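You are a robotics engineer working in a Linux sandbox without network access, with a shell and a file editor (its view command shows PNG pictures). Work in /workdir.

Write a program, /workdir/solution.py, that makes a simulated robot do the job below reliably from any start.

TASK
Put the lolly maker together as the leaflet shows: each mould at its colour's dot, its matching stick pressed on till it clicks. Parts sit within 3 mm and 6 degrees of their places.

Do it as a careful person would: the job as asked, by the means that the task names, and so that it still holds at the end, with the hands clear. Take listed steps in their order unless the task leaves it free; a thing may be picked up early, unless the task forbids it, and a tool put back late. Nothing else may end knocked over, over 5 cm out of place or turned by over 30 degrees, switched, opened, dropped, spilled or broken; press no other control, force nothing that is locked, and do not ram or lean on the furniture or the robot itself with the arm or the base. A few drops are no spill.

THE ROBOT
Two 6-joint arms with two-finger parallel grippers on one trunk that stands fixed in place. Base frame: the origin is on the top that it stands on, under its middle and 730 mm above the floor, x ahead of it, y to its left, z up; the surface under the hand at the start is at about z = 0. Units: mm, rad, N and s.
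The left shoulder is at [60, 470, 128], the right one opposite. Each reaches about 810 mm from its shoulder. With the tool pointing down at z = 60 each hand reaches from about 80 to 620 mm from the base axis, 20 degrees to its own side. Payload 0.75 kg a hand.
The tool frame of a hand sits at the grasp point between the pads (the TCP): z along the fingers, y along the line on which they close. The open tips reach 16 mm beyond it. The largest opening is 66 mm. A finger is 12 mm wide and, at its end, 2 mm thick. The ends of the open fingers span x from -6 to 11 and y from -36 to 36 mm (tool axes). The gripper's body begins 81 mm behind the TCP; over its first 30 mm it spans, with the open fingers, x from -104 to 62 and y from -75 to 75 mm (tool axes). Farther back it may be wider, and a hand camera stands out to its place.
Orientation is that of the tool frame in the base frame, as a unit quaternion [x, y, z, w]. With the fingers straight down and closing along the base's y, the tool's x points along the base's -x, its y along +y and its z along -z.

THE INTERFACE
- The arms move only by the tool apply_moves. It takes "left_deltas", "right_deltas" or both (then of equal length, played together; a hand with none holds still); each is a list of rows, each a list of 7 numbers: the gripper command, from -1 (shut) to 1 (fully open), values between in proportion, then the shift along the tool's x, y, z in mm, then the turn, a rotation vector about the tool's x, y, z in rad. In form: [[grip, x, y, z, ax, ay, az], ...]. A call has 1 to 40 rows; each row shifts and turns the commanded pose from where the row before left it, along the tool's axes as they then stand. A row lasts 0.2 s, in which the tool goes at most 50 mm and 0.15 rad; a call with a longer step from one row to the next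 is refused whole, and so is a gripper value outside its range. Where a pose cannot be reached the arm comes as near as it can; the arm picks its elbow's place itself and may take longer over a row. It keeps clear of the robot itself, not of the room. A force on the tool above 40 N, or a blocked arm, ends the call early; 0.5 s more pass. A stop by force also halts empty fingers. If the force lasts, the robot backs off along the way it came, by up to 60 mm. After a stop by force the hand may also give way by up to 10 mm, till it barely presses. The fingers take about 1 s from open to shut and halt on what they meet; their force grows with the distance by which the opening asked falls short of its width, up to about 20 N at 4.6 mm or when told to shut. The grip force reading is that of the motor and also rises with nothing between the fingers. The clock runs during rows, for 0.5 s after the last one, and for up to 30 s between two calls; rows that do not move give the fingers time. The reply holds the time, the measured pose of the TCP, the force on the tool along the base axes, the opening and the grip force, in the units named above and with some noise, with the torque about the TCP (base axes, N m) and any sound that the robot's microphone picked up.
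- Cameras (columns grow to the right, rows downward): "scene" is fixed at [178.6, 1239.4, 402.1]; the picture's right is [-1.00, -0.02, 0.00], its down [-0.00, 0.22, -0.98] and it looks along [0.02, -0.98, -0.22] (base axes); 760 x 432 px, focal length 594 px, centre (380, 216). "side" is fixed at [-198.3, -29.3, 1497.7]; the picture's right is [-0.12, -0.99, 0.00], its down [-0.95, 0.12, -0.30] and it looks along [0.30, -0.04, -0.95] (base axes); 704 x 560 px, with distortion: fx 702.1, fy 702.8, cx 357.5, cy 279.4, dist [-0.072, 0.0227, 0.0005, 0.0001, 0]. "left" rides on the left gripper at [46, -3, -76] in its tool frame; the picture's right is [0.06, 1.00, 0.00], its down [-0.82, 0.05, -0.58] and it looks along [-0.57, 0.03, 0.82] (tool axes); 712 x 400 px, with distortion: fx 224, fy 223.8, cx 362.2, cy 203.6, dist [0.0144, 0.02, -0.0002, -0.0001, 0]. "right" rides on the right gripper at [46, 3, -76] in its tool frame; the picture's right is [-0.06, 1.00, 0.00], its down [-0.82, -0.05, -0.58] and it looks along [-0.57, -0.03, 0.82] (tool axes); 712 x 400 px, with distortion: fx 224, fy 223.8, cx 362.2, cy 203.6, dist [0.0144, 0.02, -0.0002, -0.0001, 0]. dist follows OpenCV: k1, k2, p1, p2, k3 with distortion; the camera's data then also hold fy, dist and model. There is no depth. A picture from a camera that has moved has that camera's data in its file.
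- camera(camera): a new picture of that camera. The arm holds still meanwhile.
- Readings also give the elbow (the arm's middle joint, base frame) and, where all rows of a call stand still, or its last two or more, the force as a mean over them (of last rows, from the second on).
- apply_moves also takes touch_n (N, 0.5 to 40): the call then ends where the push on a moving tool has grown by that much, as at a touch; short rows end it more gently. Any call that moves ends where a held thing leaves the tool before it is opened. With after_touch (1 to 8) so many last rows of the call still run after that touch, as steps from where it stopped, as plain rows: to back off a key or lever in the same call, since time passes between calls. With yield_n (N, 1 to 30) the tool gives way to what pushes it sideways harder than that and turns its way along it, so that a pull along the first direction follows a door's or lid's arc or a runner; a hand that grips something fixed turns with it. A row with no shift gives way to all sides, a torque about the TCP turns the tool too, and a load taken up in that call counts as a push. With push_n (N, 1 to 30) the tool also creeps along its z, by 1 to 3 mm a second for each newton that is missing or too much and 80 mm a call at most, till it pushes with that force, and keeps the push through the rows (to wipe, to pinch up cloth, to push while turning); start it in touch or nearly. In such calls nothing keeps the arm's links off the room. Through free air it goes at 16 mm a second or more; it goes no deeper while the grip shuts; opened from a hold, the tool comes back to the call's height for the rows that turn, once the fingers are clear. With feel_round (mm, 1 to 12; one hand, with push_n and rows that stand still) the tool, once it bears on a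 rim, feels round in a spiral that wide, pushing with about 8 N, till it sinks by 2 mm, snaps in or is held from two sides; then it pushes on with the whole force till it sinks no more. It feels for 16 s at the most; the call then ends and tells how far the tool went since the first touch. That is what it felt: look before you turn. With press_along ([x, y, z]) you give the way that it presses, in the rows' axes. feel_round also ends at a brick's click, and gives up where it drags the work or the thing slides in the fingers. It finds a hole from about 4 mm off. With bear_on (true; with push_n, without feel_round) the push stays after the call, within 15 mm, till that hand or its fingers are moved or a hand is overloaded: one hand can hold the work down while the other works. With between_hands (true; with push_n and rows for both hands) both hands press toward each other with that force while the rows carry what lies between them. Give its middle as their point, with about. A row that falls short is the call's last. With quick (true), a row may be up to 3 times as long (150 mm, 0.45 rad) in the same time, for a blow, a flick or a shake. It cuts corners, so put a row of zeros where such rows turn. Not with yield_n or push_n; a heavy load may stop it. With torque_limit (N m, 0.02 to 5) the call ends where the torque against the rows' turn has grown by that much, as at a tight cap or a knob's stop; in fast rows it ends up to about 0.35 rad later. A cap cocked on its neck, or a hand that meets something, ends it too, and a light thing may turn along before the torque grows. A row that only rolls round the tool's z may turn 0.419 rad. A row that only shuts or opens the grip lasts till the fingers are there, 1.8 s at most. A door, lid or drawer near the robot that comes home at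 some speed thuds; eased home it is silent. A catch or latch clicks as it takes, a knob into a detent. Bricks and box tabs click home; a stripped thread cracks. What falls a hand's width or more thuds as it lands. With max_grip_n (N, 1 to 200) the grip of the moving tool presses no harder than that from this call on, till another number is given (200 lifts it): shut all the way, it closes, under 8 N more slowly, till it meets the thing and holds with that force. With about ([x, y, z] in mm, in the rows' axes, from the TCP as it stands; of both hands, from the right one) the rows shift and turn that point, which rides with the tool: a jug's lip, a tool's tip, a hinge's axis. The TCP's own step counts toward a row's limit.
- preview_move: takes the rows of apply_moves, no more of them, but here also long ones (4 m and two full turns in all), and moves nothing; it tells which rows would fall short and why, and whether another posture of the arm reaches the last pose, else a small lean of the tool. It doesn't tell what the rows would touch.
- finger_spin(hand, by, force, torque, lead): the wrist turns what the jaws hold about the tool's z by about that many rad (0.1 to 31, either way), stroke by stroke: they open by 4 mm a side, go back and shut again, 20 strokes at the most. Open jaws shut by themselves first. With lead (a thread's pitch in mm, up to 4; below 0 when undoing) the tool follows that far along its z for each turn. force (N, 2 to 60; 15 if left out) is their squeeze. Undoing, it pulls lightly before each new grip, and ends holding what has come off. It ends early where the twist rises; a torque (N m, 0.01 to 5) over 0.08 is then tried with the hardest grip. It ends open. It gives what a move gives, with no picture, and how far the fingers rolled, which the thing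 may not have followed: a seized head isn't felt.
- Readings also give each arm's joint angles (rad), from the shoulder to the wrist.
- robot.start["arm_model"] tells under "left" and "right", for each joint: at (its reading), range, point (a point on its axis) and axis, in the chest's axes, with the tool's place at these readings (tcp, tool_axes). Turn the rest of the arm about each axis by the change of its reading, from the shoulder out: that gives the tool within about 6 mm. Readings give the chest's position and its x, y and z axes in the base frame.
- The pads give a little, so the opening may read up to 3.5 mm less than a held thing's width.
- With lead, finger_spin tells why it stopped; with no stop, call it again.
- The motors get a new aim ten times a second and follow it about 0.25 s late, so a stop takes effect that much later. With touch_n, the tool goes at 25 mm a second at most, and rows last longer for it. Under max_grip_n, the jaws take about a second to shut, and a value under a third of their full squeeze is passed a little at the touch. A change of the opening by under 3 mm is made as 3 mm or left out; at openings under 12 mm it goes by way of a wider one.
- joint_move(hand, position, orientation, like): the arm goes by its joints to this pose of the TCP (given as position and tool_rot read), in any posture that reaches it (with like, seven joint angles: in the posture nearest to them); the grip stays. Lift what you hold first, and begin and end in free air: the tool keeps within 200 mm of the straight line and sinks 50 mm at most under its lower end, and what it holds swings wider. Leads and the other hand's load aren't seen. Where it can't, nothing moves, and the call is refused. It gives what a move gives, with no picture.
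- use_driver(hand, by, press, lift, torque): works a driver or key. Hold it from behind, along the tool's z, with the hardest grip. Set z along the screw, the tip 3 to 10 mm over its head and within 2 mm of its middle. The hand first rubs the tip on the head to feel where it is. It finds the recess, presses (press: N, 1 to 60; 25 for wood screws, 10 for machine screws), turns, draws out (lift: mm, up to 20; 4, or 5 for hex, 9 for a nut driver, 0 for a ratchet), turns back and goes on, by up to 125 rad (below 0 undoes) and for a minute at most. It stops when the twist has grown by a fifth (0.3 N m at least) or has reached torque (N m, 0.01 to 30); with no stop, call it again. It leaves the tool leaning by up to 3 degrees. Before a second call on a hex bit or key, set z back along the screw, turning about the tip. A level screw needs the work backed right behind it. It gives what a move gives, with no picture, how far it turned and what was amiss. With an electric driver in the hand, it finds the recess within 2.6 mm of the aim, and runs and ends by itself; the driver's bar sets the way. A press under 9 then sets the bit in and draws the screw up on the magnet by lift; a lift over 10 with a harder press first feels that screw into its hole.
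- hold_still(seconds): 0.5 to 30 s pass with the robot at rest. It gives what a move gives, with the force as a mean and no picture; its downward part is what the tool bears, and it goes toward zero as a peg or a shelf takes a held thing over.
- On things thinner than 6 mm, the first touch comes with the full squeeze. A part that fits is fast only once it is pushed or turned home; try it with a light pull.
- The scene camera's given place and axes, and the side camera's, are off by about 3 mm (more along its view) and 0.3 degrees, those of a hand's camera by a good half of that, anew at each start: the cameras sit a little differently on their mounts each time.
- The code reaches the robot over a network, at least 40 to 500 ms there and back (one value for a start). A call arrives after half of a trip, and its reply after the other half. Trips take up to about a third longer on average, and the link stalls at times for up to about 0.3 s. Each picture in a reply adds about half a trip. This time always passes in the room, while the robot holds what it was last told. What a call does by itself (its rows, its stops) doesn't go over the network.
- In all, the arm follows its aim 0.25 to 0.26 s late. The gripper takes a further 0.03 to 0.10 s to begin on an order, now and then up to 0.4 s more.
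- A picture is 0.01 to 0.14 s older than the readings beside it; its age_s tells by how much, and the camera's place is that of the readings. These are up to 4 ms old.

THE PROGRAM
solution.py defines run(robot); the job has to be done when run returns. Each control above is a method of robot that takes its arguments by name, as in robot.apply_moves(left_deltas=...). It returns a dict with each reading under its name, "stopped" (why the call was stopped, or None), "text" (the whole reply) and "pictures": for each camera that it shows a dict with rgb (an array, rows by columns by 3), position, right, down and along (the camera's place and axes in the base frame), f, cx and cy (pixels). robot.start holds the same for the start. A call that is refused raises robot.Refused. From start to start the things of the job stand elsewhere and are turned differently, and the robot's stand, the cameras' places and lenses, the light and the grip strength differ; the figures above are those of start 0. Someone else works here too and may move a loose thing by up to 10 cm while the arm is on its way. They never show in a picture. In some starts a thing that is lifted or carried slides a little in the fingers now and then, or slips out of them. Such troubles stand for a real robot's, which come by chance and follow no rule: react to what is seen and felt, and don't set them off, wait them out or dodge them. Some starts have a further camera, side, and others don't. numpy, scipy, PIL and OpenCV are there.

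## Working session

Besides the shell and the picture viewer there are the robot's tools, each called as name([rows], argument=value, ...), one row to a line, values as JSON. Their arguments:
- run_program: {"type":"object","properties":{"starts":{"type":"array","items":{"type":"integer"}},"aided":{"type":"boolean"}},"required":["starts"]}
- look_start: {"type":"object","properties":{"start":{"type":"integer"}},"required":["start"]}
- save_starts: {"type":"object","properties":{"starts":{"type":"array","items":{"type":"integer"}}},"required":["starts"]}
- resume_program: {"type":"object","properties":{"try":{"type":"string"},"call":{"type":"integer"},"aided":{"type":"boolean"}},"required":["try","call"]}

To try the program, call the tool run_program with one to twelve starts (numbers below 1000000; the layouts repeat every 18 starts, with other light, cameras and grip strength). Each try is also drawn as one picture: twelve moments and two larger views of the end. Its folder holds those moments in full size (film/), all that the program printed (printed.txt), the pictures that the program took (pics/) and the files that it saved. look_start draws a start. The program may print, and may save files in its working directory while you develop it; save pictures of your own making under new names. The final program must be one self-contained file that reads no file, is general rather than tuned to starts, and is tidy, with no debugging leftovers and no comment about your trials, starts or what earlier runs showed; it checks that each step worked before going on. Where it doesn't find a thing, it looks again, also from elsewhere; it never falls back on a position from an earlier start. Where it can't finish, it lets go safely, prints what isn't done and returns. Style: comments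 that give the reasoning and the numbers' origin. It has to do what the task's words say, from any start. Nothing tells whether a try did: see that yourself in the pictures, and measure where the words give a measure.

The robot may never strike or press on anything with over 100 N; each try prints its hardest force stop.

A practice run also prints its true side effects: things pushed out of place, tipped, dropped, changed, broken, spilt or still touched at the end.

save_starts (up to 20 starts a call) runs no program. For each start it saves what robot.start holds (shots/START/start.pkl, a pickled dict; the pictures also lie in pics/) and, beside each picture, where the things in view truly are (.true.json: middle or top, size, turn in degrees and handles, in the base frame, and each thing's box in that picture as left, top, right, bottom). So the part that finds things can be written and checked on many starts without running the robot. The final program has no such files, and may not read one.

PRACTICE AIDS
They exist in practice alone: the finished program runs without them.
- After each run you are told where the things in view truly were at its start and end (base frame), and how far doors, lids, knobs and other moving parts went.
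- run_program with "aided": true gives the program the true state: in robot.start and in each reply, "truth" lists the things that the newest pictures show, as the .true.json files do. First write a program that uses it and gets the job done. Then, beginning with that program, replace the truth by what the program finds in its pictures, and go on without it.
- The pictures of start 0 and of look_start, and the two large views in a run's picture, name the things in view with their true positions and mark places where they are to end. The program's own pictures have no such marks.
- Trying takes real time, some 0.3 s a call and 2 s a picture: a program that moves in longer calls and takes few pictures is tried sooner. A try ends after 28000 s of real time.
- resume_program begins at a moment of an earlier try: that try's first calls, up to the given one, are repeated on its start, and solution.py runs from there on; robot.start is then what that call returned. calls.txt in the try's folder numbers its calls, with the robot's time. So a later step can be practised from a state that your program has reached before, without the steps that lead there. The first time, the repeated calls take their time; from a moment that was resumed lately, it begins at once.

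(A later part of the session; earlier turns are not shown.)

```bash
cd /workdir && cat src/50_scene.py src/55_plan.py
```

```text
# ------------------------------------------------------------------------------------------------
# What is where on the table.
# ------------------------------------------------------------------------------------------------

# The table is mapped in cells of 2.5 mm.
CELL, MAP_CORNER, MAP_SIZE = 2.5, np.array([20.0, -780.0]), (272, 624)
CELLS = np.dstack([*(MAP_CORNER[:, None, None] + CELL * np.indices(MAP_SIZE)), np.zeros(MAP_SIZE)])
# The robot's own camera pole, and the foot plate and turret of each arm.
ROBOT = np.vstack([outline(z, radius, radius, x=x, y=y)
                   for x, y, radius, top in ((0, 0, 50, 500), (60, 470, 105, 20), (60, 470, 75, 190),
                                             (60, -470, 105, 20), (60, -470, 75, 190))
                   for z in np.arange(top, 0, -15)])
# The room for all that is known without looking: nothing stands higher than a stick on its mould,
# but for the leaflet at the back of the table.
UNSEEN = Room(ROBOT, lambda points: np.interp(points[:, 0], (490, 580), (140, LEAFLET_TOP)))
SHAPES = {"base": BASE, "frame": FRAME, "mould": MOULD, "stick": STICK, "holders": HOLDERS}


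def resting(kind, axis, *angles):
    """Poses of a part that is tilted about an axis and touches the level z = 0."""
    tilts = [turn(axis, angle * DEG) for angle in angles]
    return [shift(z=-apply(tilt, SHAPES[kind].vertices)[:, 2].min()) @ tilt for tilt in tilts]


# How parts come to rest, by the faces of their convex hulls. A stick lies on its cap and handle or
# its cap and blade, or stands in a holder or a mould.
ATTITUDES = {"frame": resting("frame", "x", 0, 52, 180), "mould": resting("mould", "y", 0, 90, 180),
             "stick": resting("stick", "y", 108, 77, 0)}


def spread(x, y, z, about_x, about_y, about_z):
    return np.array([x, y, z, about_x * DEG, about_y * DEG, about_z * DEG])


def flat_pose(x, y, heading):
    return shift(x, y) @ turn("z", heading)


def dots_in(view, orders):
    """The longest row of the base's dots in a picture: its colour order, and the dots' slots and pixels."""
    # A dot has 172 mm2, of which blur can leave a third in its full colour.
    spots = [(colour, pixel, view.on_level(pixel, PLATE_TOP)[0]) for colour in HUES
             for pixel, area, mask in view.patches(colour, PLATE_TOP)
             if 50 < area < 250 and not np.any(mask & view.blind)]
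    best = (None, [], [])
    for order, (a, b) in itertools.product(orders, itertools.combinations(spots, 2)):
        slots = order.index(b[0]) - order.index(a[0])
        if slots and abs(norm(b[2] - a[2]) / abs(slots) - PITCH) < 0.15 * PITCH:
            step = (b[2] - a[2]) / slots
            row = [(order.index(colour), pixel) for colour, pixel, point in spots
                   if norm(point - a[2] - step * (order.index(colour) - order.index(a[0]))) < 7]
            if len(row) > max(2, len(best[1])):
                best = (order, *map(np.array, zip(*row)))
    return best


def base_at(view, slots, pixels):
    """The base's pose from some of its dots."""
    (step_x, step_y, _), middle = np.polyfit(slots - 2, view.on_level(pixels, PLATE_TOP), 1)
    return shift(*middle[:2]) @ turn("z", np.arctan2(step_y, step_x)) @ shift(y=-DOT_SIDE)


def overhead(views, colour, z):
    """A map of a colour at a height, from all pictures that see it, the nearer ones counting more."""
    total, weights = np.zeros(MAP_SIZE), np.zeros(MAP_SIZE)
    for view in views:
        values, seen = view.shows(colour, CELLS + [0, 0, z])
        weight = seen * (300 / norm(CELLS + [0, 0, z] - view.camera[:3, 3], axis=2)) ** 3
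        total, weights = total + weight * values, weights + weight
    return np.divide(total, weights, out=np.full(MAP_SIZE, np.nan), where=weights > 0.05)


def best_match(chart, inside, beside, headings, allowed=True):
    """The level pose at which a map is highest over some points against others, and by how much."""
    chart = np.nan_to_num(chart - np.nanmedian(chart)).astype(np.float32)
    half = int(max(norm(points[:, :2], axis=1).max() for points in (inside, beside)) / CELL) + 2
    best = (-np.inf, None)
    for heading in headings:
        kernel = np.zeros((2 * half + 1,) * 2, np.float32)
        for points, sign in ((inside, 1), (beside, -1)):
            cells = np.round(apply(turn("z", heading), points)[:, :2] / CELL).astype(int) + half
            np.add.at(kernel, tuple(cells.T), sign / len(points))
        scores = np.where(allowed, cv2.filter2D(chart, -1, kernel, borderType=cv2.BORDER_CONSTANT), -np.inf)
        if scores.max() > best[0]:
            best = (scores.max(), flat_pose(*CELLS.reshape(-1, 3)[scores.argmax(), :2], heading))
    return best


def field(low_x, high_x, half_y, hole=(0, 0, 0)):
    """Points that fill a level rectangle, but for a smaller one given in the same way."""
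    x, y = np.mgrid[low_x:high_x:2.0, -half_y:half_y:2.0].reshape(2, -1) + 1
    return np.c_[x, y, 0 * x][(x < hole[0]) | (x > hole[1]) | (np.abs(y) > hole[2])]


class Thing:
    def __init__(self, kind, colour="white"):
        self.kind, self.colour, self.shape = kind, colour, SHAPES[kind]
        self.name = kind if colour == "white" else f"{colour} {kind}"
        self.parts = [(self.shape, colour)]
        self.place, self.seated = None, False
        # How often each pair of an arm and a grasp has failed with it.
        self.failures = Counter()

    def points(self):
        return apply(self.place, self.shape.points)

    def middle(self):
        return apply(self.place, self.shape.middle)

    def distance(self, place):
        """How far it is from a pose, in mm and in degrees. It is the same after half a turn."""
        angle = min(norm(difference(self.place @ way, place)[3:]) for way in (np.eye(4), HALF_TURN))
        return norm(self.middle() - apply(place, self.shape.middle)), angle / DEG


class Scene:
    def __init__(self):
        self.base, self.frame, self.holders = Thing("base"), Thing("frame"), Thing("holders")
        self.moulds, self.sticks = [], []
        self.fixtures, self.trays, self.before_leaflet = ROBOT, [], None

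    def set_order(self, order):
        self.order = order
        self.moulds, self.sticks = ([Thing(kind, colour) for colour in order] for kind in ("mould", "stick"))
        self.base.parts = list(zip(DOTS, order))

    def parts(self):
        """The loose parts in the leaflet's order, which goes along the row of dots."""
        return [self.frame, *self.moulds, *self.sticks]

    def home(self, thing):
        if thing.kind == "frame":
            return self.base.place @ shift(z=POST_SHOULDER)
        along = PITCH * (self.order.index(thing.colour) - 2)
        return self.base.place @ shift(along, 0, PLATE_TOP + MOULD_HEIGHT * (thing.kind == "stick"))

    def at_home(self, thing):
        """Whether a part is on its post, in its ring or in its mould, even if not all the way down."""
        if thing.place is None:
            return False
        distance, angle = thing.distance(self.home(thing))
        return distance < 22 and angle < 30

    def move_base(self, place):
        """What is on the base goes along with it."""
        if self.base.place is not None:
            for thing in filter(self.at_home, self.parts()):
                thing.place = place @ inv(self.base.place) @ thing.place
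        self.base.place = place

    def others(self, *but):
        return [thing for thing in (self.base, self.holders, *self.parts())
                if thing.place is not None and thing not in but]

    def cloud(self, *but):
        return np.vstack([self.fixtures] + [thing.points() for thing in self.others(*but)])

    def floor(self, points):
        """How high the floor is under points."""
        level = np.zeros(len(points))
        for tray in self.trays:
            level[(np.abs(apply(inv(tray), points)[:, :2]) < TRAY_HALF).all(1)] = TRAY_FLOOR
        return level

    def room(self, thing=None):
        """The room without one thing. If that lies on the floor, it tells the floor's height there."""
        if not self.trays:
            return UNSEEN
        raised = 0
        if thing is not None and thing.place is not None:
            points = thing.points()
            raised = np.min(points[:, 2] - self.floor(points))
        return Room(self.cloud(thing), lambda points: self.floor(points) + raised * (abs(raised) < 3))

    def twins(self, thing):
        return [other for other in self.others(thing) if other.colour == thing.colour != "white"]

    def fit(self, thing, views, guess, doubt, pivot=None, reach=6):
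        """Fits a thing's pose to pictures, from a guess that may be off by doubt about a pivot.

        Returns the pose, how many points of its outline are in sight, and what share lies on edges.
        """
        pivot = shift(*apply(guess, thing.shape.middle)) if pivot is None else pivot
        cloud, screens = self.cloud(thing), []
        for view in views:
            screens.append(view.depths(cloud))
            # No edge shows against a thing of the same colour, even if that is behind.
            for twin in self.twins(thing):
                screens[-1][view.depths(twin.points()) < 1000] = 0
        moved, place = np.zeros(6), guess
        for reach in (reach, reach, max(0.7 * reach, 3), 3, 3, 2):
            matrix, vector, in_sight, on_edge = map(sum, zip(*(
                view.evidence(thing.parts, place, pivot @ shift(*moved[:3]), reach, screen)
                for view, screen in zip(views, screens))))
            moved += np.linalg.solve(matrix + np.diag(doubt ** -2.0), vector - moved / doubt ** 2)
            place = pivot @ twist(moved) @ inv(pivot) @ guess
        return place, in_sight, on_edge / max(in_sight, 1)

    def fit_near(self, thing, views, guess, doubt, pivot, steps, reach):
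        """Like fit; but if that goes badly, also from the guess moved by each twist about the pivot."""
        best = self.fit(thing, views, guess, doubt, pivot, reach)
        for step in steps:
            if best[2] > (0.66 if thing.kind == "frame" else 0.85):
                break
            other = self.fit(thing, views, pivot @ twist(step) @ inv(pivot) @ guess, doubt, pivot, reach)
            if other[1] > 0.6 * best[1] and other[2] > best[2] + 0.08:
                best = other
        return best

    def fit_across(self, thing, views, guess, doubt, reach=6):
        """Like fit, for pictures from far apart. They disagree by 2 mm or so, which isn't held against it."""
        place = self.fit(thing, views, guess, doubt, reach=reach)[0]
        _, counts, shares = zip(*(self.fit(thing, [view], place, spread(1.5, 1.5, 1, 0.7, 0.7, 1), reach=4) for view in views))
        return place, sum(counts), np.dot(counts, shares) / max(sum(counts), 1)

    @staticmethod
    def best_views(views, point, count):
        """The pictures that show most of the space round a point, the near ones first."""
        ball = point + box(*[(-25, 0, 25)] * 3)
        worth = [view.sees(view.project(ball)).mean() ** 2 / norm(view.camera[:3, 3] - point) for view in views]
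        return [views[k] for k in np.argsort(worth)[::-1][:count] if worth[k] > 0.2 / 600]

    def seeds(self, views, votes, colour):
        """Points where the rays through a colour's patches meet that colour in other pictures too."""
        found = []
        for view in views:
            for pixel, area, _ in view.patches(colour, 20, taken=votes[view] == 0):
                ray = np.vstack([view.on_level(pixel, z) for z in np.arange(8, 135, 4)])
                support = sum(other.read(votes[other], other.project(ray)) for other in views)
                point = ray[np.argmax(np.convolve(support, np.ones(5), "same"))]
                cell = np.round((point[:2] - MAP_CORNER) / CELL).astype(int)
                on_table = np.all((cell >= 0) & (cell < MAP_SIZE)) and self.before_leaflet[tuple(cell)]
                if area > 250 and support.max() > 1.5 and on_table:
                    found.append((support.max() * area, point))
        seeds = []
        for _, point in sorted(found, key=lambda seed: -seed[0]):
            if all(norm(point - seed) > 15 for seed in seeds):
                seeds.append(point)
        return seeds[:6]

    def find_coloured(self, thing, views):
        """Tries a mould or stick in each attitude and heading at each patch of its colour."""
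        votes = {view: view.votes(thing.colour, sum(view.depths(twin.points()) < 1000 for twin in self.twins(thing)))
                 for view in views}

        def poll(place, near):
            return np.mean([view.poll(votes[view], thing.shape, place) for view in near])

        tries = []
        for seed in self.seeds(views, votes, thing.colour):
            near = self.best_views(views, seed, 5)
            for rank, attitude in enumerate(ATTITUDES[thing.kind] if len(near) > 1 else ()):
                centred = shift(*-apply(attitude, thing.shape.middle)) @ attitude

                def placed(numbers):
                    return shift(*numbers[:3]) @ turn("z", numbers[3]) @ centred

                best = np.r_[seed, 0]
                for step in (8, 8, 4, 4, 2):
                    # All round first, then a step each way along x, y and z.
                    turns = np.arange(0, 360, 20) if step == 8 else np.array([0, -2, 2]) * step
                    for moves in (np.outer(turns, [0, 0, 0, DEG]),
                                  *(np.outer([0, -step, step], axis) for axis in np.eye(4)[:3])):
                        best = max(best + moves, key=lambda numbers: poll(placed(numbers), near))
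                tries.append((poll(placed(best), near), 1 - 0.07 * rank, placed(best), near))
        fits = []
        for _, likelihood, place, near in sorted(tries, key=lambda one: -one[0] * one[1])[:4]:
            place, in_sight, share = self.fit_across(thing, near, place, spread(8, 8, 8, 12, 12, 15))
            if in_sight > 40 and share > 0.6:
                fits.append((poll(place, near) * share * likelihood, place))
        return max(fits, key=lambda pair: pair[0])[1] if fits else None

    def views_of(self, thing, views, place):
        ends = (-100, 0, 100) if thing.kind in ("frame", "base") else (0,)
        near = [view for x in ends
                for view in self.best_views(views, apply(place, thing.shape.middle + [x, 0, 0]), 6 - len(ends))]
        return list(dict.fromkeys(near))

    def find_frame(self, views):
        """Looks for the pattern of the frame's rings from above, in each attitude."""
        fits = []
        for attitude in ATTITUDES["frame"]:
            rings = apply(attitude, FRAME.points[FRAME.points[:, 2] > 27])
            around = field(-140, 140, 42) + [0, rings[:, 1].mean(), 0]
            around = around[cKDTree(rings[:, :2]).query(around[:, :2])[0] > 5]
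            _, place = best_match(overhead(views, "thin white", rings[:, 2].mean() + 3), rings, around,
                                  np.arange(0, 360, 3) * DEG, self.before_leaflet)
            place = shift(z=3) @ place @ attitude
            if near := self.views_of(self.frame, views, place):
                fits.append(self.fit_across(self.frame, near, place, spread(6, 6, 4, 5, 5, 3), reach=4))
        LOG("frames", [round(f[2], 2) for f in fits])
        place, _, share = max(fits, key=lambda fit: fit[2], default=(None, 0, 0))
        return place if share > 0.6 else None

    def find_base(self, views):
        """Finds the base by its dots; tells whether it did."""
        rows = [(view, *dots_in(view, [self.order])[1:]) for view in views]
        view, slots, pixels = max(rows, key=lambda row: len(row[1]))
        if len(slots):
            self.move_base(base_at(view, slots, pixels))
            place, _, share = self.fit(self.base, [row[0] for row in rows if len(row[1])], self.base.place,
                                       spread(5, 5, 0.5, 0.1, 0.1, 3))
            self.move_base(place)
        return len(slots) > 0

    def find_parts(self, views):
        """Looks for each part where it was last known, then for the missing ones everywhere."""
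        for thing in self.parts():
            # Little shows of a frame that has moulds in it, but it can't have left its posts.
            if thing.place is not None and not (thing.kind == "frame" and self.moulds[0].seated):
                near, guess, thing.place = self.views_of(thing, views, thing.place), thing.place, None
                if near:
                    place, in_sight, share = self.fit_across(thing, near, guess, spread(2, 2, 2, 3, 3, 4))
                    LOG("again", thing.name, in_sight, round(share, 2))
                    thing.place = place if in_sight > 30 and share > 0.65 else None
        for thing in self.parts():
            if thing.place is None:
                thing.place = self.find_frame(views) if thing.kind == "frame" else self.find_coloured(thing, views)
            thing.seated = thing.seated and self.at_home(thing) and thing.distance(self.home(thing))[0] < 6

    def find_fixtures(self, views):
        """Maps what is only in the way: the leaflet, the two trays and the sticks' holders."""
        _, leaflet = best_match(overhead(views, "white", 0), field(0, 70, 210), field(-30, 70, 240, (0, 70, 210)),
                                np.arange(-15, 16, 2) * DEG, CELLS[..., 0] > 380)
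        depth, across, _ = np.moveaxis(apply(inv(leaflet), CELLS), 2, 0)
        self.before_leaflet = (depth < -5) | (np.abs(across) > 215)
        not_wood = 1 - overhead(views, "wood", 3)
        inside = (-TRAY_HALF[0], *TRAY_HALF)
        self.trays = [best_match(not_wood, field(*inside, np.multiply(inside, 0.8)), field(*np.multiply(inside, 1.1), inside),
                                 np.arange(-20, 21, 2) * DEG, self.before_leaflet & (side * CELLS[..., 1] > 100))[1]
                      for side in (1, -1)]
        self.fixtures = np.vstack([ROBOT, apply(leaflet, LEAFLET), *(apply(tray, RIM.points) for tray in self.trays)])
        # The holders may be on either tray, either way round.
        self.holders.place, _, share = max(
            (self.fit(self.holders, self.best_views(views, tray[:3, 3], 6), tray @ way, spread(8, 8, 2, 0.5, 0.5, 3), reach=9)
             for tray in self.trays for way in (np.eye(4), HALF_TURN)), key=lambda fit: fit[2])


# ------------------------------------------------------------------------------------------------
# Choosing how to take a part and where to put it. One pick and put is a leg. A part that no leg
# brings to its place is first set down where the other hand, or another grasp, can go on with it.
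# ------------------------------------------------------------------------------------------------

@dataclass(eq=False)
class Grasp:
    pose: np.ndarray    # the tool's, in the part's frame
    width: float
    opening: float
    cost: float
    drop: float         # how far above its place the part is let go; nan if it can't go there so


Leg = namedtuple("Leg", "cost arm grasp goal final")
NO_LEG = Leg(np.inf, None, None, None, False)
# The hand comes and goes along its fingers, from this far back; the camera then sees past them.
STANDOFF = 75.0
# How far each part must come down onto its place: the posts, the ring's height or the blade.
WAY_IN = {"frame": POST_TOP - POST_SHOULDER, "mould": POST_SHOULDER + 32 - PLATE_TOP, "stick": 60.0}


def grasps(shape, point, closing, width, tilts, depths, cost, drop=0.0):
    """Grasps at a point of a part, from above or tilted about the line on which the fingers close.

    The fingertips reach one of the depths past that point. Those that hit the part are left out.
    """
    room = Room(shape.points, lambda points: -np.inf)
    for tilt, depth, flip in itertools.product(tilts, depths, (np.eye(4), HALF_TURN)):
        # The pads' middle is 3 mm along the tool's x, their end 16 mm along its z.
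        tool = (shift(*point) @ turn("z", np.pi / 2 * (closing == "x")) @ DOWN @ turn("y", tilt * DEG)
                @ flip @ shift(-3, 0, depth - 16))
        opening = min(width + 12, WIDE_OPEN)
        if min(room.round_hand(tool, gap) for gap in (width + 4, opening)) > 1:
            yield Grasp(tool, width, opening, cost + min(abs(tilt), 45) / 15 + 0.3 * (max(depths) - depth), drop)


def both_ways(*tilts):
    return sorted({sign * tilt for tilt in tilts for sign in (1, -1)})


GRASPS = {
    # The fingers go into two rings and hold the one between, so the long frame can't see-saw.
    "frame": [grasp for k in (0, 1, -1) for grasp in grasps(
        FRAME, (PITCH * k, 0, 28), "x", 59.4, both_ways(0, 15, 30, 45), (9,), 8 * abs(k))],
    "mould": [*grasps(MOULD, (0, 0, 66), "x", 26.9, both_ways(0, 15, 30), (12,), 0),
              *grasps(MOULD, (0, 0, 66), "y", 42.9, both_ways(0, 15, 30, 45, 60, 75, 90), (10, 7), 2)],
    # Only a hand that comes along a stick can press it home. One that comes from the side lets it
    # fall into its mould, from a height at which the hand clears the other moulds.
    "stick": [*grasps(STICK, (0, 0, 14), "x", 12, both_ways(0, 15, 30), (8,), 0),
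              *grasps(STICK, (0, 0, 14), "y", 24, both_ways(0, 15, 30), (8,), 2),
              *grasps(STICK, (0, 0, 16), "y", 24, both_ways(45, 57, 63, 70, 77), (7, 5.5, 4), 3, drop=16),
              *grasps(STICK, (0, 0, 24), "y", 24, both_ways(90, 105), (6, 4), 3, drop=16),
              *grasps(STICK, (0, 0, 31), "y", 24, both_ways(108, 120), (5,), 5, drop=np.nan),
              *grasps(STICK, (0, 0, 2), "y", 48.8, both_ways(75, 90, 108, 120, 135), (8,), 7, drop=np.nan),
              *[grasp for z, cost in ((-18, 2), (-28, 2), (-42, 4)) for grasp in grasps(
                  STICK, (0, 0, z), "y", 13, both_ways(75, 90, 105, 120, 135), (11, 7), cost, drop=np.nan)]]}


def strain(q):
    """What a posture costs: a nearly straight elbow follows sluggishly, and a joint's end leaves no play."""
    if q is None:
        return np.inf
    return 10 * max(1 - q[2], 0) + 10 * max(0.3 - np.minimum(q - LOWEST, HIGHEST - q)[3:].min(), 0)


def handling(arm, grasp, place, room, rise):
    """What it costs to take or leave a part at a place, lifting or lowering it by rise."""
    tool = place @ grasp.pose
    way = [tool, tool @ shift(z=-25), tool @ shift(z=-STANDOFF), shift(z=25) @ tool, shift(z=rise) @ tool]
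    if any(arm.solve(stop) is None for stop in way):
        return np.inf
    gap = AMPLE
    for stop in way:
        gap = min(gap, room.round_hand(stop, grasp.opening))
        if gap < 1:
            return np.inf
    return strain(arm.solve(tool)) + 12 / gap


def resting_places(thing, attitude, room):
    """Poses in which a part could be set down on free floor, each with what its crowding costs."""
    footprint = np.unique(np.round(apply(attitude, thing.shape.points) * [0.125, 0.125, 0]), axis=0) * 8
    for x, y, heading in itertools.product(range(120, 451, 30), range(-420, 301, 30), range(0, 360, 30)):
        place = flat_pose(x, y, heading * DEG)
        # The trays' rims are among the things that it has to keep off.
        gap = room.round_load(apply(place, footprint) + [0, 0, TRAY_RIM])
        if gap > 15:
            yield 60 / gap + abs(y) / 300, shift(z=room.floor(place[None, :3, 3])[0]) @ place @ attitude


def stopover(thing, scene, attitude, starts, ends):
    """The best leg to a resting place: one of the starts puts it there, one of the ends takes it on."""
    room, bare = scene.room(thing), Room(np.zeros((0, 3)), lambda points: 0)
    stages = [[leg for leg in legs if bare.round_hand(attitude @ leg.grasp.pose, leg.grasp.opening) > 1][:12]
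              for legs in (starts, ends) if legs]
    places = []
    for crowding, place in resting_places(thing, attitude, room) if all(stages) else ():
        # Postures are quick to judge, and give a least cost by which to spare most clearance checks.
        least = crowding + sum(min(leg.cost + strain(leg.arm.solve(place @ leg.grasp.pose)) for leg in legs)
                               for legs in stages)
        places.append((least, crowding, place))
    best = NO_LEG
    for least, crowding, place in sorted(places, key=lambda one: one[0])[:150]:
        if least < best.cost:
            first, *onward = [cheapest(leg._replace(cost=leg.cost + handling(leg.arm, leg.grasp, place, room, 60))
                                       for leg in legs) for legs in stages]
            cost = crowding + first.cost + sum(leg.cost for leg in onward)
            best = cheapest([best, Leg(cost, first.arm, first.grasp, place, False)])
    return best


def cheapest(legs):
    return min(legs, key=lambda leg: leg.cost, default=NO_LEG)


def plan(thing, arms, scene, reluctance):
    """The next leg for a part; a stopover is chosen only if it saves more than reluctance."""
    room, home = scene.room(thing), scene.home(thing)
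    # A part that is already on its way in needs no lift, and a stick then needs a hand that can press.
    inside = scene.at_home(thing)
    way_in = 12 if inside else WAY_IN[thing.kind] + 10
    starts, ends, direct = [], [], []
    for arm, grasp in itertools.product(arms, GRASPS[thing.kind]):
        cost = grasp.cost + 3 * thing.failures[arm, grasp]
        start = cost + handling(arm, grasp, thing.place, room, 12 if inside else 70)
        starts.append(Leg(start, arm, grasp, None, False))
        if grasp.drop == 0 or (grasp.drop > 0 and not inside):
            final = []
            for goal in (shift(z=grasp.drop) @ home @ way for way in (np.eye(4), HALF_TURN)):
                # The camera has the dots in sight only from their own side of the base.
                behind = apply(inv(home) @ goal @ grasp.pose, arm.mount[:3, 3])[1] > 0
                if not inside or goal[:3, 0] @ thing.place[:3, 0] > 0:
                    end = handling(arm, grasp, goal, room, way_in - grasp.drop) + grasp.drop / 4 + 3 * behind
                    final.append(Leg(end, arm, grasp, goal, True))
            leg = cheapest(final)
            ends.append(leg._replace(cost=leg.cost + cost))
            direct.append(leg._replace(cost=leg.cost + start))
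    starts, ends = ([leg for leg in sorted(legs, key=lambda leg: leg.cost) if leg.cost < np.inf]
                    for legs in (starts, ends))
    if not starts or not ends:
        raise Setback(f"no hand can {'reach the place of' if starts else 'take'} the {thing.name}")
    best = cheapest(direct)
    if best.cost < (np.inf if inside else starts[0].cost + ends[0].cost + reluctance):
        return best
    # Where no one stopover will do, a part is at least brought out into the open.
    usual, tilted, _ = ATTITUDES[thing.kind]
    for attitude, onward in ((usual, ends), (tilted, ends), (usual, [])):
        relay = stopover(thing, scene, attitude, starts, onward)
        best = cheapest([best, relay._replace(cost=relay.cost + reluctance)])
        if best.cost < np.inf:
            return best
    raise Setback(f"there is no way to bring the {thing.name} to its place")
```

```bash
cd /workdir && cat src/25_kin.py src/30_vision.py dev/rec.py dev/sum.py dev/ins.py; ls runs | tail -20
```

```text
# ------------------------------------------------------------------------------------------------
# An arm's kinematics and calibration.
# ------------------------------------------------------------------------------------------------

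# From arm_model: the elbow's place from the shoulder, the forearm, and from the wrist to the TCP.
ELBOW, FOREARM, HAND = (59.5, 0, 300.0), 300.0, 199.7
UPPER_ARM, CRANK = norm(ELBOW), np.arctan2(ELBOW[0], ELBOW[2])
# The hand cameras' nominal places in the tool frame: position, then rotation vector.
MOUNTS = {"left": (46.88, -2.41, -75.65, -0.4903, -0.4609, 1.4601),
          "right": (47.00, 3.57, -75.50, -0.4690, -0.4983, 1.5748)}
# How far off the calibration's numbers may be: six joint zeros, the arm's foot, the camera's mount.
SPREAD = np.r_[[1.5 * DEG] * 3, [3 * DEG] * 3, [3] * 3, [0.5 * DEG] * 3, [2] * 3, [0.25 * DEG] * 3]
# The joints' ranges, narrowed so that the elbow never straightens and the wrist never flips: any
# straight way between two such postures can then be followed.
LOWEST = np.array([-2.0, -1.6, 0.55, -2.3, 0.3, -2.9])
HIGHEST = np.array([2.0, 1.15, 2.9, 2.3, 2.1, 2.9])


def forward(q):
    """The tool's pose from the shoulder, for the joints in the order in which they are built."""
    return (turn("z", q[0]) @ turn("y", q[1]) @ shift(*ELBOW) @ turn("y", q[2]) @ shift(z=FOREARM)
            @ turn("z", q[3]) @ turn("y", q[4]) @ shift(z=HAND) @ turn("z", q[5]))


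def inverse(tool):
    """The joints for a pose from the shoulder, elbow up and wrist unflipped; None beyond reach."""
    wrist = tool[:3, 3] - HAND * tool[:3, 2]
    bend = (wrist @ wrist - UPPER_ARM ** 2 - FOREARM ** 2) / (2 * UPPER_ARM * FOREARM)
    if abs(bend) > 1:
        return None
    bend = np.arccos(bend)
    lean = (np.arctan2(np.hypot(wrist[0], wrist[1]), wrist[2])
            - np.arctan2(FOREARM * np.sin(bend), UPPER_ARM + FOREARM * np.cos(bend)))
    waist = np.arctan2(wrist[1], wrist[0])
    rest = (turn("z", waist) @ turn("y", lean + bend)).T @ tool
    return np.array([waist, lean - CRANK, bend + CRANK, np.arctan2(rest[1, 2], rest[0, 2]),
                     np.arccos(np.clip(rest[2, 2], -1, 1)), np.arctan2(rest[2, 1], -rest[2, 0])])


class Kinematics:
    """Turns joint readings into true poses and back."""

    def __init__(self, start, side):
        self.side = side
        self.shoulder = shift(*np.round(np.add(start["chest position"], start["arm_model"][side]["point"][1])))
        self.set_errors(np.zeros(18))

    def set_errors(self, errors):
        self.errors = errors
        self.foot = self.shoulder @ twist(errors[6:12])
        self.from_foot = inv(self.foot)
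        self.mount = twist(errors[12:]) @ twist(MOUNTS[self.side])

    def tool(self, q):
        return self.foot @ forward(q + self.errors[:6])

    def solve(self, tool):
        """The readings at which the tool truly has this pose; None if the arm shouldn't go there."""
        q = inverse(self.from_foot @ tool)
        if q is not None:
            q = q - self.errors[:6]
            if np.all((LOWEST < q) & (q < HIGHEST)):
                return q
        return None

    def viewpoints(self, point, distance):
        """Postures from which the camera sees a point well, each with the way from it to the camera."""
        # 12 degrees off the fingers' direction lies in the part of the picture that they leave free.
        aimed = inv(shift(*self.mount[:3, 3]) @ turn("y", -12 * DEG) @ shift(z=distance))
        leans = [(0, 0), *itertools.product((22 * DEG, 44 * DEG), np.arange(8) * 45 * DEG)]
        for (lean, heading), spin in itertools.product(leans, np.arange(8) * 45 * DEG):
            sight = shift(*point) @ turn("z", heading) @ turn("y", lean) @ turn("z", spin) @ DOWN
            q = self.solve(sight @ aimed)
            if q is not None:
                yield q, -sight[:3, 2]

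    def joints_at_camera(self, camera):
        """A picture's given pose tells the joints more finely than their rounded readings do."""
        axes = Rotation.from_matrix(camera[:3, :3]).as_matrix()
        return inverse(inv(self.shoulder) @ pose(axes, camera[:3, 3]) @ inv(twist(MOUNTS[self.side])))


# ------------------------------------------------------------------------------------------------
# Seeing. A thing is measured by fitting its shape's silhouette to the edges in hand pictures.
# ------------------------------------------------------------------------------------------------

# Per colour: its hue, the half width of its hue band (degrees) and its least saturation. The wood
# (hue 31, saturation up to 0.65) is what holds orange to so high a saturation.
HUES = {"red": (0, 12, 0.38), "orange": (23, 10, 0.69), "yellow": (49, 10, 0.42),
        "green": (110, 35, 0.28), "purple": (278, 30, 0.28)}
# Layers of a picture are kept as bytes, with this value for 1.
UNIT = 36
# Corners of a finger in the tool frame, y counted from its pad; triangulated in its pictures.
FINGER = np.array([(8, 0, 16), (-2, 0, 16), (8, 1.5, 16), (-2, 1.5, 16), (-23, 5, -56),
                   (19, 6, -38), (19, 22, -38), (-23, 24, -56)], float)
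KNUCKLE = np.array([(x, y, z) for y in (6, 24)
                    for x, z in ((18, -38), (27, -46), (31, -53), (26, -66), (-23, -56), (-23, -66))])


class View:
    """One picture of a hand camera, freed of distortion."""

    def __init__(self, arm, picture, opening):
        self.arm, self.opening = arm, opening
        axes = np.array([picture["right"], picture["down"], picture["along"]]).T
        self.joints = arm.joints_at_camera(pose(axes, picture["position"]))
        # The given centre counts from the picture's corner, OpenCV from the first pixel's middle.
        self.focal = np.array([picture["f"], picture.get("fy", picture["f"])])
        self.centre = np.array([picture["cx"], picture["cy"]]) - 0.5
        matrix = np.eye(3)
        matrix[[0, 1], [0, 1]], matrix[:2, 2] = self.focal, self.centre
        height, width = picture["rgb"].shape[:2]
        self.size = np.array([width, height])
        maps = cv2.initUndistortRectifyMap(matrix, np.array(picture.get("dist", np.zeros(5))), None,
                                           matrix, (width, height), cv2.CV_32FC1)
        self.rgb = cv2.remap(picture["rgb"], *maps, cv2.INTER_CUBIC)
        self.framed = ((maps[0] > 2) & (maps[0] < width - 3) & (maps[1] > 2) & (maps[1] < height - 3))
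        self.layers = {}
        self.update()

    def update(self):
        """Takes over the arm's present calibration."""
        self.tool = self.arm.tool(self.joints)
        self.camera = self.tool @ self.arm.mount
        self.blind = (~self.framed).astype(np.uint8)
        for corners, side in itertools.product((FINGER, KNUCKLE), (1, -1)):
            self.cover(self.blind, apply(self.tool, (corners + [0, self.opening / 2, 0]) * [1, side, 1]))
        self.blind = cv2.dilate(self.blind, np.ones((7, 7), np.uint8))

    def project(self, points):
        local = (points - self.camera[:3, 3]) @ self.camera[:3, :3]
        return local[..., :2] / np.maximum(local[..., 2:], 5) * self.focal + self.centre

    def on_level(self, pixels, z):
        """Where the rays through pixels meet the level z."""
        flat = (np.atleast_2d(pixels) - self.centre) / self.focal
        rays = np.c_[flat, np.ones(len(flat))] @ self.camera[:3, :3].T
        return self.camera[:3, 3] + rays * ((z - self.camera[2, 3]) / np.minimum(rays[:, 2:], -1e-3))

    def cover(self, mask, points):
        hull = cv2.convexHull(np.round(self.project(points).clip(-5000, 5000)).astype(np.int32))
        cv2.fillConvexPoly(mask, hull, 1)

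    @staticmethod
    def read(image, pixels, outside=0):
        """An image's values at an array of pixel places."""
        flat = np.reshape(pixels, (-1, 2)).astype(np.float32)
        # OpenCV takes maps of limited side length only, so the places go in rows of 1024.
        grid = np.resize(flat, (len(flat) // 1024 + 1, 1024, 2))
        values = cv2.remap(image, grid, None, cv2.INTER_LINEAR, borderValue=(outside,) * 3)
        values = values.reshape(-1, *image.shape[2:])[:len(flat)]
        return values.reshape(*np.shape(pixels)[:-1], *image.shape[2:])

    def sees(self, pixels):
        return self.read(self.blind, pixels, 1) == 0

    def layer(self, colour):
        """An image that is higher by about UNIT on things of this colour than beside them."""
        if colour not in self.layers:
            rgb = cv2.GaussianBlur(self.rgb.astype(np.float32), (0, 0), 0.6)
            hue, saturation, value = cv2.split(cv2.cvtColor(rgb, cv2.COLOR_RGB2HSV))
            if colour in HUES:
                middle, width, least = HUES[colour]
                off = np.abs((hue - middle + 180) % 360 - 180)
                layer = (ramp(off, width + 2, width - 2) * ramp(value, 12, 24)
                         * ramp(saturation, least - 0.05, least + 0.05))
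                # Highlights leave thin pale streaks.
                layer = cv2.morphologyEx(layer, cv2.MORPH_CLOSE, np.ones((5, 5), np.uint8))
            elif colour == "wood":
                layer = (np.abs(hue - 31) < 7) & (np.abs(saturation - 0.52) < 0.17) & (value > 45)
            else:
                # White plastic is some 1.6 times as bright as the tray, in its weakest channel.
                layer = 2 * np.log(rgb.min(2) / 10 + 1)
                if colour == "thin white":
                    layer = cv2.morphologyEx(layer, cv2.MORPH_TOPHAT, np.ones((27, 27), np.uint8))
                    layer = ramp(layer, 0.3, 0.7) * ramp(saturation, 0.3, 0.2)
            self.layers[colour] = np.round(layer * UNIT).astype(np.uint8)
        return self.layers[colour]

    def shows(self, colour, points):
        """How much of a colour the picture has at points in the room, and which of them it sees."""
        pixels = self.project(points)
        return self.read(self.layer(colour), pixels) / UNIT, self.sees(pixels)

    def patches(self, colour, level, taken=0):
        """Each patch of a colour: its middle, its area in mm2 if it lay on that level, and its mask."""
        layer = self.layer(colour)
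        solid_part = (layer > UNIT / 2) & (self.blind | taken == 0)
        count, labels, stats, _ = cv2.connectedComponentsWithStats(solid_part.astype(np.uint8))
        for label in np.flatnonzero(stats[1:count, cv2.CC_STAT_AREA] > 15) + 1:
            mask = cv2.dilate((labels == label).astype(np.uint8), np.ones((3, 3), np.uint8))
            moments = cv2.moments(layer * mask)
            middle = np.array([moments["m10"], moments["m01"]]) / moments["m00"]
            corner, *sides = self.on_level(middle + [(0, 0), (1, 0), (0, 1)], level)
            yield middle, moments["m00"] / UNIT * norm(np.cross(*(sides - corner))), mask

    def depths(self, points):
        """An image of how near a cloud of points comes, with the gaps between the points closed."""
        column, row = np.round(self.project(points)).astype(int).T
        depth = (points - self.camera[:3, 3]) @ self.camera[:3, 2]
        inside = (depth > 20) & (column >= 0) & (column < self.size[0]) & (row >= 0) & (row < self.size[1])
        image = np.full(self.size[::-1], 5000, np.float32)
        np.minimum.at(image, (row[inside], column[inside]), depth[inside].astype(np.float32))
        return cv2.erode(image, np.ones((7, 7), np.uint8))

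    def mask(self, shape, place, scale=1):
        """Where a shape covers the picture, with scale pixels for each of the picture's."""
        eye = apply(inv(place), self.camera[:3, 3])
        front = np.einsum("ij,ij->i", shape.normals, eye - shape.centres) > 0
        pixels = (self.project(apply(place, shape.vertices)).clip(-2000, 2000) + 0.5) * scale - 0.5
        mask = np.zeros(self.size[::-1] * scale, np.uint8)
        for face in np.round(pixels * 8).astype(np.int32)[shape.faces[front]]:
            cv2.fillConvexPoly(mask, face, 1, shift=3)
        return mask, front

    def silhouette(self, shape, place):
        """Points along a shape's outline in this picture, 3 pixels apart, with outward normals."""
        mask, front = self.mask(shape, place, 2)
        edges = shape.edges[front[shape.edges[:, 2]] != front[shape.edges[:, 3]]]
        ends = apply(place, shape.vertices[np.where(front[edges[:, 2:3]], edges[:, :2], edges[:, 1::-1])])
        pixels = self.project(ends).clip(-2000, 2000)
        along = pixels[:, 1] - pixels[:, 0]
        length = norm(along, axis=1) + 1e-9
        passed = np.cumsum(length)
        at = np.arange(1.5, length.sum(), 3.0)
        index = np.searchsorted(passed, at)
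        back = ((passed[index] - at) / length[index])[:, None]
        points = ends[index, 0] * back + ends[index, 1] * (1 - back)
        normals = along[index, ::-1] / length[index, None] * [-1, 1]
        pixels = self.project(points)
        keep = self.sees(pixels)
        for out in (1.5, 3):
            keep &= self.read(mask, (pixels + out * normals) * 2 + 0.5) == 0
        return points[keep], pixels[keep], normals[keep]

    def edge_offsets(self, colour, pixels, normals, reach):
        """How far out along each normal the colour ends, and whether it does within reach."""
        steps = np.arange(-reach - 2, reach + 2.1, 0.5)
        line = pixels[:, None] + steps[:, None] * normals[:, None]
        sums = np.cumsum(self.read(self.layer(colour), line) / UNIT, axis=1)
        drop = (2 * sums[:, 4:-4] - sums[:, :-8] - sums[:, 8:]) / 4
        if colour == "white":
            # The base mirrors the lamps, and may be brighter than the plastic as well as darker.
            drop = np.maximum(1.5 * drop, -drop)
        drop = np.minimum(drop, 1)
        drop[~self.sees(line[:, 4:-4])] = 0
        best = np.argmax(drop * (1 - 0.35 * np.abs(steps[4:-4]) / reach), axis=1)
        found = drop[np.arange(len(best)), best] > 0.3
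        rough = steps[4:-4][best] + 0.25
        # Blur shifts a colour's border by up to a pixel, but not the steepest change of the picture.
        near = np.arange(-2, 2.1, 0.5)
        line = pixels[:, None] + (rough[:, None] + near)[..., None] * normals[:, None]
        rgb = self.read(self.rgb, line).astype(float)
        change = rgb[:, 2:] - rgb[:, :-2]
        slope = np.einsum("ijk,ik->ij", change, change.sum(1))
        weight = np.maximum(slope - 0.5 * slope.max(1, keepdims=True), 0) + 1e-9
        return rough + weight @ near[1:-1] / weight.sum(1), found

    def evidence(self, parts, place, pivot, reach, screen):
        """Normal equations for the twist about a pivot that brings silhouettes onto their edges.

        parts holds (shape, colour) pairs; screen holds the depths of what else may be in front.
        Also returns how many points of the silhouettes are in sight, and how many lie on an edge.
        """
        rows, offsets, in_sight = [np.zeros((0, 6))], [np.zeros(0)], 0
        for shape, colour in parts:
            points, pixels, normals = self.silhouette(shape, place)
            depth = (points - self.camera[:3, 3]) @ self.camera[:3, 2]
            clear = self.read(screen, pixels) > depth - 6
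            points, pixels, normals, depth = points[clear], pixels[clear], normals[clear], depth[clear]
            if len(points) == 0:
                continue
            offset, found = self.edge_offsets(colour, pixels, normals, reach)
            slope = np.c_[normals * self.focal, -np.sum(normals * (pixels - self.centre), axis=1)]
            slope = (slope / np.maximum(depth, 5)[:, None]) @ self.camera[:3, :3].T @ pivot[:3, :3]
            rows.append(np.c_[slope, np.cross(apply(inv(pivot), points), slope)][found])
            offsets.append(offset[found])
            in_sight += len(points)
        rows, offsets = np.vstack(rows), np.concatenate(offsets)
        # Neighbouring edge points err alike, so each counts as if it were good to a pixel only.
        weight = 1 / (1 + (offsets / (0.25 * reach)) ** 2)
        matrix, vector = (rows.T * weight) @ rows, (rows.T * weight) @ offsets
        # No picture tells more than its own place is known: the joints read in steps of 1.5 mrad.
        limit = inv(np.eye(6) + matrix * np.repeat([0.25, 0.04 * DEG], 3) ** 2)
        return limit @ matrix, limit @ vector, in_sight, int(np.sum(np.abs(offsets) < 1.2))

    def votes(self, colour, taken):
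        """Per pixel: 1 for a colour, -1 for the ground, about 0 for whatever could hide that colour."""
        hiding = np.max([self.layer(other) for other in (*HUES, "thin white") if other != colour], axis=0)
        votes = np.minimum((2.0 * self.layer(colour) + 0.75 * hiding) / UNIT - 1, 1).astype(np.float32)
        votes[(self.blind | taken) > 0] = 0
        return votes

    def poll(self, votes, shape, place):
        """The sum of the votes that a shape covers, in mm2."""
        bodies = [np.round(self.project(apply(place, body[::2]))).astype(np.int32) for body in shape.bodies]
        low = np.clip(np.min([body.min(0) for body in bodies], axis=0), 0, self.size - 1)
        high = np.clip(np.max([body.max(0) for body in bodies], axis=0) + 1, low + 1, self.size)
        mask = np.zeros((high - low)[::-1], np.uint8)
        for body in bodies:
            cv2.fillConvexPoly(mask, cv2.convexHull((body - low).astype(np.int32)), 1)
        depth = (apply(place, shape.middle) - self.camera[:3, 3]) @ self.camera[:3, 2]
        return np.sum(votes[low[1]:high[1], low[0]:high[0]] * mask) * depth ** 2 / self.focal.prod()


# ---- dev only ----
import pickle, time, traceback
class Recorder:
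    def __init__(self, robot):
        self._r = robot; self.start = robot.start; self.Refused = robot.Refused
        self.log = [("start", {}, self._slim(robot.start))]
    def _slim(self, reply):
        r = dict(reply)
        r["pictures"] = {k: {a: b for a, b in v.items() if a != "rgb"} for k, v in reply.get("pictures", {}).items()}
        return r
    def __getattr__(self, name):
        def call(**kw):
            try:
                reply = getattr(self._r, name)(**kw)
            except self.Refused as e:
                self.log.append((name, kw, {"refused": str(e)})); raise
            self.log.append((name, kw, self._slim(reply)))
            return reply
        return call
NOTES = []; MAXSET = 5
_real_run = run
def run(robot):
    np.set_printoptions(suppress=True, precision=1, linewidth=170)
    r = Recorder(robot); globals()["REC"] = r
    try:
        _real_run(r)
    except Exception:
        t=traceback.format_exc(); print(t[-30:] if 'too many setbacks' in t[-30:] else t[-700:])
    finally:
        pickle.dump(r.log, open("calls.pkl", "wb")); pickle.dump(NOTES, open("notes.pkl", "wb"))
        print("calls", len(r.log), "cpu", round(time.process_time()))
def LOG(kind,*what):
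    if kind=='leg':
        name,leg=what; g=leg.grasp; t=np.degrees(np.arccos(-g.pose[2,2]))
        what=(name,f"{leg.arm.side[0].upper()}{'b' if g.pose[2,3]<-10 else ''}{'x' if abs(g.pose[0,1])>.5 else 'y'}{t:.0f}",round(float(leg.cost),1),leg.final,leg.goal,g.pose)
    if kind=='cal': NOTES.append(('misses',(len(what[1]),np.sort(what[1])[-3:].round(1)),len(REC.log))); what=what[0]
    if kind=='survey': NOTES.append(('missing',what[1:],len(REC.log))); what=what[0]
    NOTES.append((kind,what,len(REC.log)))
    if kind=='setback': pickle.dump(REC.log, open("calls.pkl", "wb")); pickle.dump(NOTES, open("notes.pkl", "wb"))
    if kind=='setback' and sum(n[0]=='setback' for n in NOTES)>=MAXSET: raise RuntimeError('too many setbacks')
_DEPTH=[0]
def _wrap(name):
    f=getattr(Scene,name)
    def g(self,thing,views,guess,*a,**k):
        _DEPTH[0]+=1
        try: r=f(self,thing,views,guess,*a,**k)
        finally: _DEPTH[0]-=1
        if len(views)==1 and not _DEPTH[0]: NOTES.append(('fit',(thing.name,guess,*r,views[0].n),len(REC.log)))
        return r
    setattr(Scene,name,g)
_wrap('fit'); _wrap('fit_near')
_look=Arm.look
def _logged_look(self):
    v=_look(self); v.n=len(REC.log)-1; return v
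Arm.look=_logged_look
# sum.py run...: one-paragraph summary of each run, with the true end state
import sys,pickle,glob; sys.path.insert(0,'dev'); import numpy as np,truth,lib; lib.load(globals(),'20'); HUES=('red','orange','yellow','green','purple')
for d in [d for a in sys.argv[1:] for d in sorted(glob.glob(f'runs/{a}*'))]:
    try: log=pickle.load(open(d+'/calls.pkl','rb')); notes=pickle.load(open(d+'/notes.pkl','rb'))
    except Exception as e: print(d,e); continue
    o=[]; last=None
    for k,w,i in notes:
        if k=='leg':
            n=''.join(x[0] for x in w[0].split()); o.append((f' {n}:' if n!=last else '>')+w[1]+('' if w[3] else '@')); last=n
        elif k=='setback': o.append(f'\n   !{i} {w[0]}\n  '); last=None
        elif k=='retry': o.append(f'(retry{i})')
        elif k=='press': o.append(f'[{"" if w[0] else "NO "}{w[3][2]:.0f}N,{w[2][2]:.0f}]')
        elif k=='misses' and w[1].max()>1: o.append(f' cal{w[0]}{w[1]}')
        elif k=='missing' and w[0]: o.append(f' missing{w[0]}')
        elif k=='seated' and (w[0]>3.5 or w[1]>5): o.append(f'<{w[0]},{w[1]}>')
    heard=[(i,r['heard']) for i,(n,kw,r) in enumerate(log) if r.get('heard') and True]
    T=truth.truths(globals(),log); e=''
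    if 'base' in T:
        bad=[]; b=T['base']; worst=[0,0]
        if b[1,1]*0+b[0,1]<0: b=b@HALF_TURN
        for n,h,m in [('frame',shift(z=36),16)]+[(f'{c} {k}',shift(44*(j-2),0,z),m) for k,z,m in(('mould',16,41),('stick',98,-10)) for j,c in enumerate(HUES)]:
            if n in T:
                dist=norm(apply(T[n],(0,0,m))-apply(b@h,(0,0,m))); ang=min(norm(difference(T[n]@w,b@h)[3:]) for w in(np.eye(4),HALF_TURN))/DEG
                if dist>2.5 or ang>4.5: bad.append(f'{n} {dist:.1f}/{ang:.0f}')
                worst=np.maximum(worst,[dist,ang])
        e=f'worst {worst[0]:.1f}/{worst[1]:.0f} {bad[:3] or ""}'
    print(d[5:],len(log),''.join(o),'\n   =>',e,heard or '',open(d+'/printed.txt').read().strip().split('\n')[-2][-150:])
# ins.py run first last [draw]: log of fits/legs between call indices; overlays into v/t.png
import sys; sys.path.insert(0,'dev'); import lib,runlib,truth,draw,pickle; lib.load(globals(),'55')
d=sys.argv[1]; lo,hi=int(sys.argv[2]),int(sys.argv[3]); mode=sys.argv[4] if len(sys.argv)>4 else ''
log,arms,views=runlib.load_run(globals(),d,only=range(lo,hi+1))
notes=pickle.load(open(d+'/notes.pkl','rb'))
sc=Scene(); sc.set_order(tuple(HUES)); TH={t.name:t for t in [sc.base,sc.frame,sc.holders]+sc.moulds+sc.sticks}
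sv=[n for n in notes if n[0]=='survey'][0]
for k,p in sv[1].items(): TH[k].place=p
G=truth.gauge(globals(),list(TH.values()),truth.truths(globals(),log,sv[2]))
np.set_printoptions(precision=1); tiles=[]; ev=[]
for kind,w,i in notes:
    if not lo<=i<=hi+1: continue
    if kind=='fit':
        name,guess,place,n,share,vn=w; th=TH[name]; m=th.shape.middle
        T=truth.truths(globals(),log[vn:vn+1]); dd=difference(place,guess)
        ev.append((vn,f"fit {name} n{n} sh{share:.2f} moved {norm(apply(place,m)-apply(guess,m)):.1f}/{norm(dd[3:])/DEG:.1f} z{place[2,3]:.1f} "+(truth.err(globals(),th,place,G@T[name]) if name in T else '')))
        if 'd' in mode and vn in views:
            t=draw.crop(globals(),views[vn],[th],apply(place,m),*((356,130,1.0) if th.kind in('frame','base') and 'w' in mode else (178,130,1.2) if 'w' not in mode else (356,130,1.0)),places=[place])
            cv2.putText(t,f'{vn} {name}',(5,15),0,.5,(255,255,0),1); tiles.append(t)
    elif kind=='leg': ev.append((i-.5,'LEG %s %s %s %s'%w[:4]))
    elif kind not in('cal','survey'): ev.append((i-.5,kind+' '+' '.join(str(x) for x in w)))
if 'm' in mode:
    for i in range(lo,min(hi+1,len(log))):
        name,kw,r=log[i]
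        if name in('apply_moves','joint_move'):
            s=kw.get('hand') or ('left' if 'left_deltas' in kw else 'right')
            if 'refused' in r: ev.append((i,str(r))); continue
            q=np.delete(r[s+'_joint angles'],2)*([-1,1,1,-1,1,-1] if s=='left' else 1)
            ev.append((i,f"  {s[0]} rows{len(kw.get(s+'_deltas',[]))} {arms[s].tool(q)[:3,3]} F{np.array(r[s+'_ft_force']).round()} o{r[s+'_opening']} g{r[s+'_grasp_force']} {r['stopped'] or ''} {[v for k,v in r.items() if 'sound' in k or 'hear' in k] or ''}"))
for i,t in sorted(ev,key=lambda e:e[0]): print(int(i+.5),t)
if tiles:
    c=2 if 'w' in mode else 3
    while len(tiles)%c: tiles.append(0*tiles[0])
    cv2.imwrite('v/t.png',np.vstack([np.hstack(tiles[i:i+c]) for i in range(0,len(tiles),c)])[...,::-1])
008_start13
008_start14
008_start15
008_start17
008_start2
008_start3
008_start8
008_start9
009_start0
009_start3
010_start0
011_start0
012_start0
012_start3
013_start0
013_start1
013_start2
013_start3
013_start4
013_start5
```

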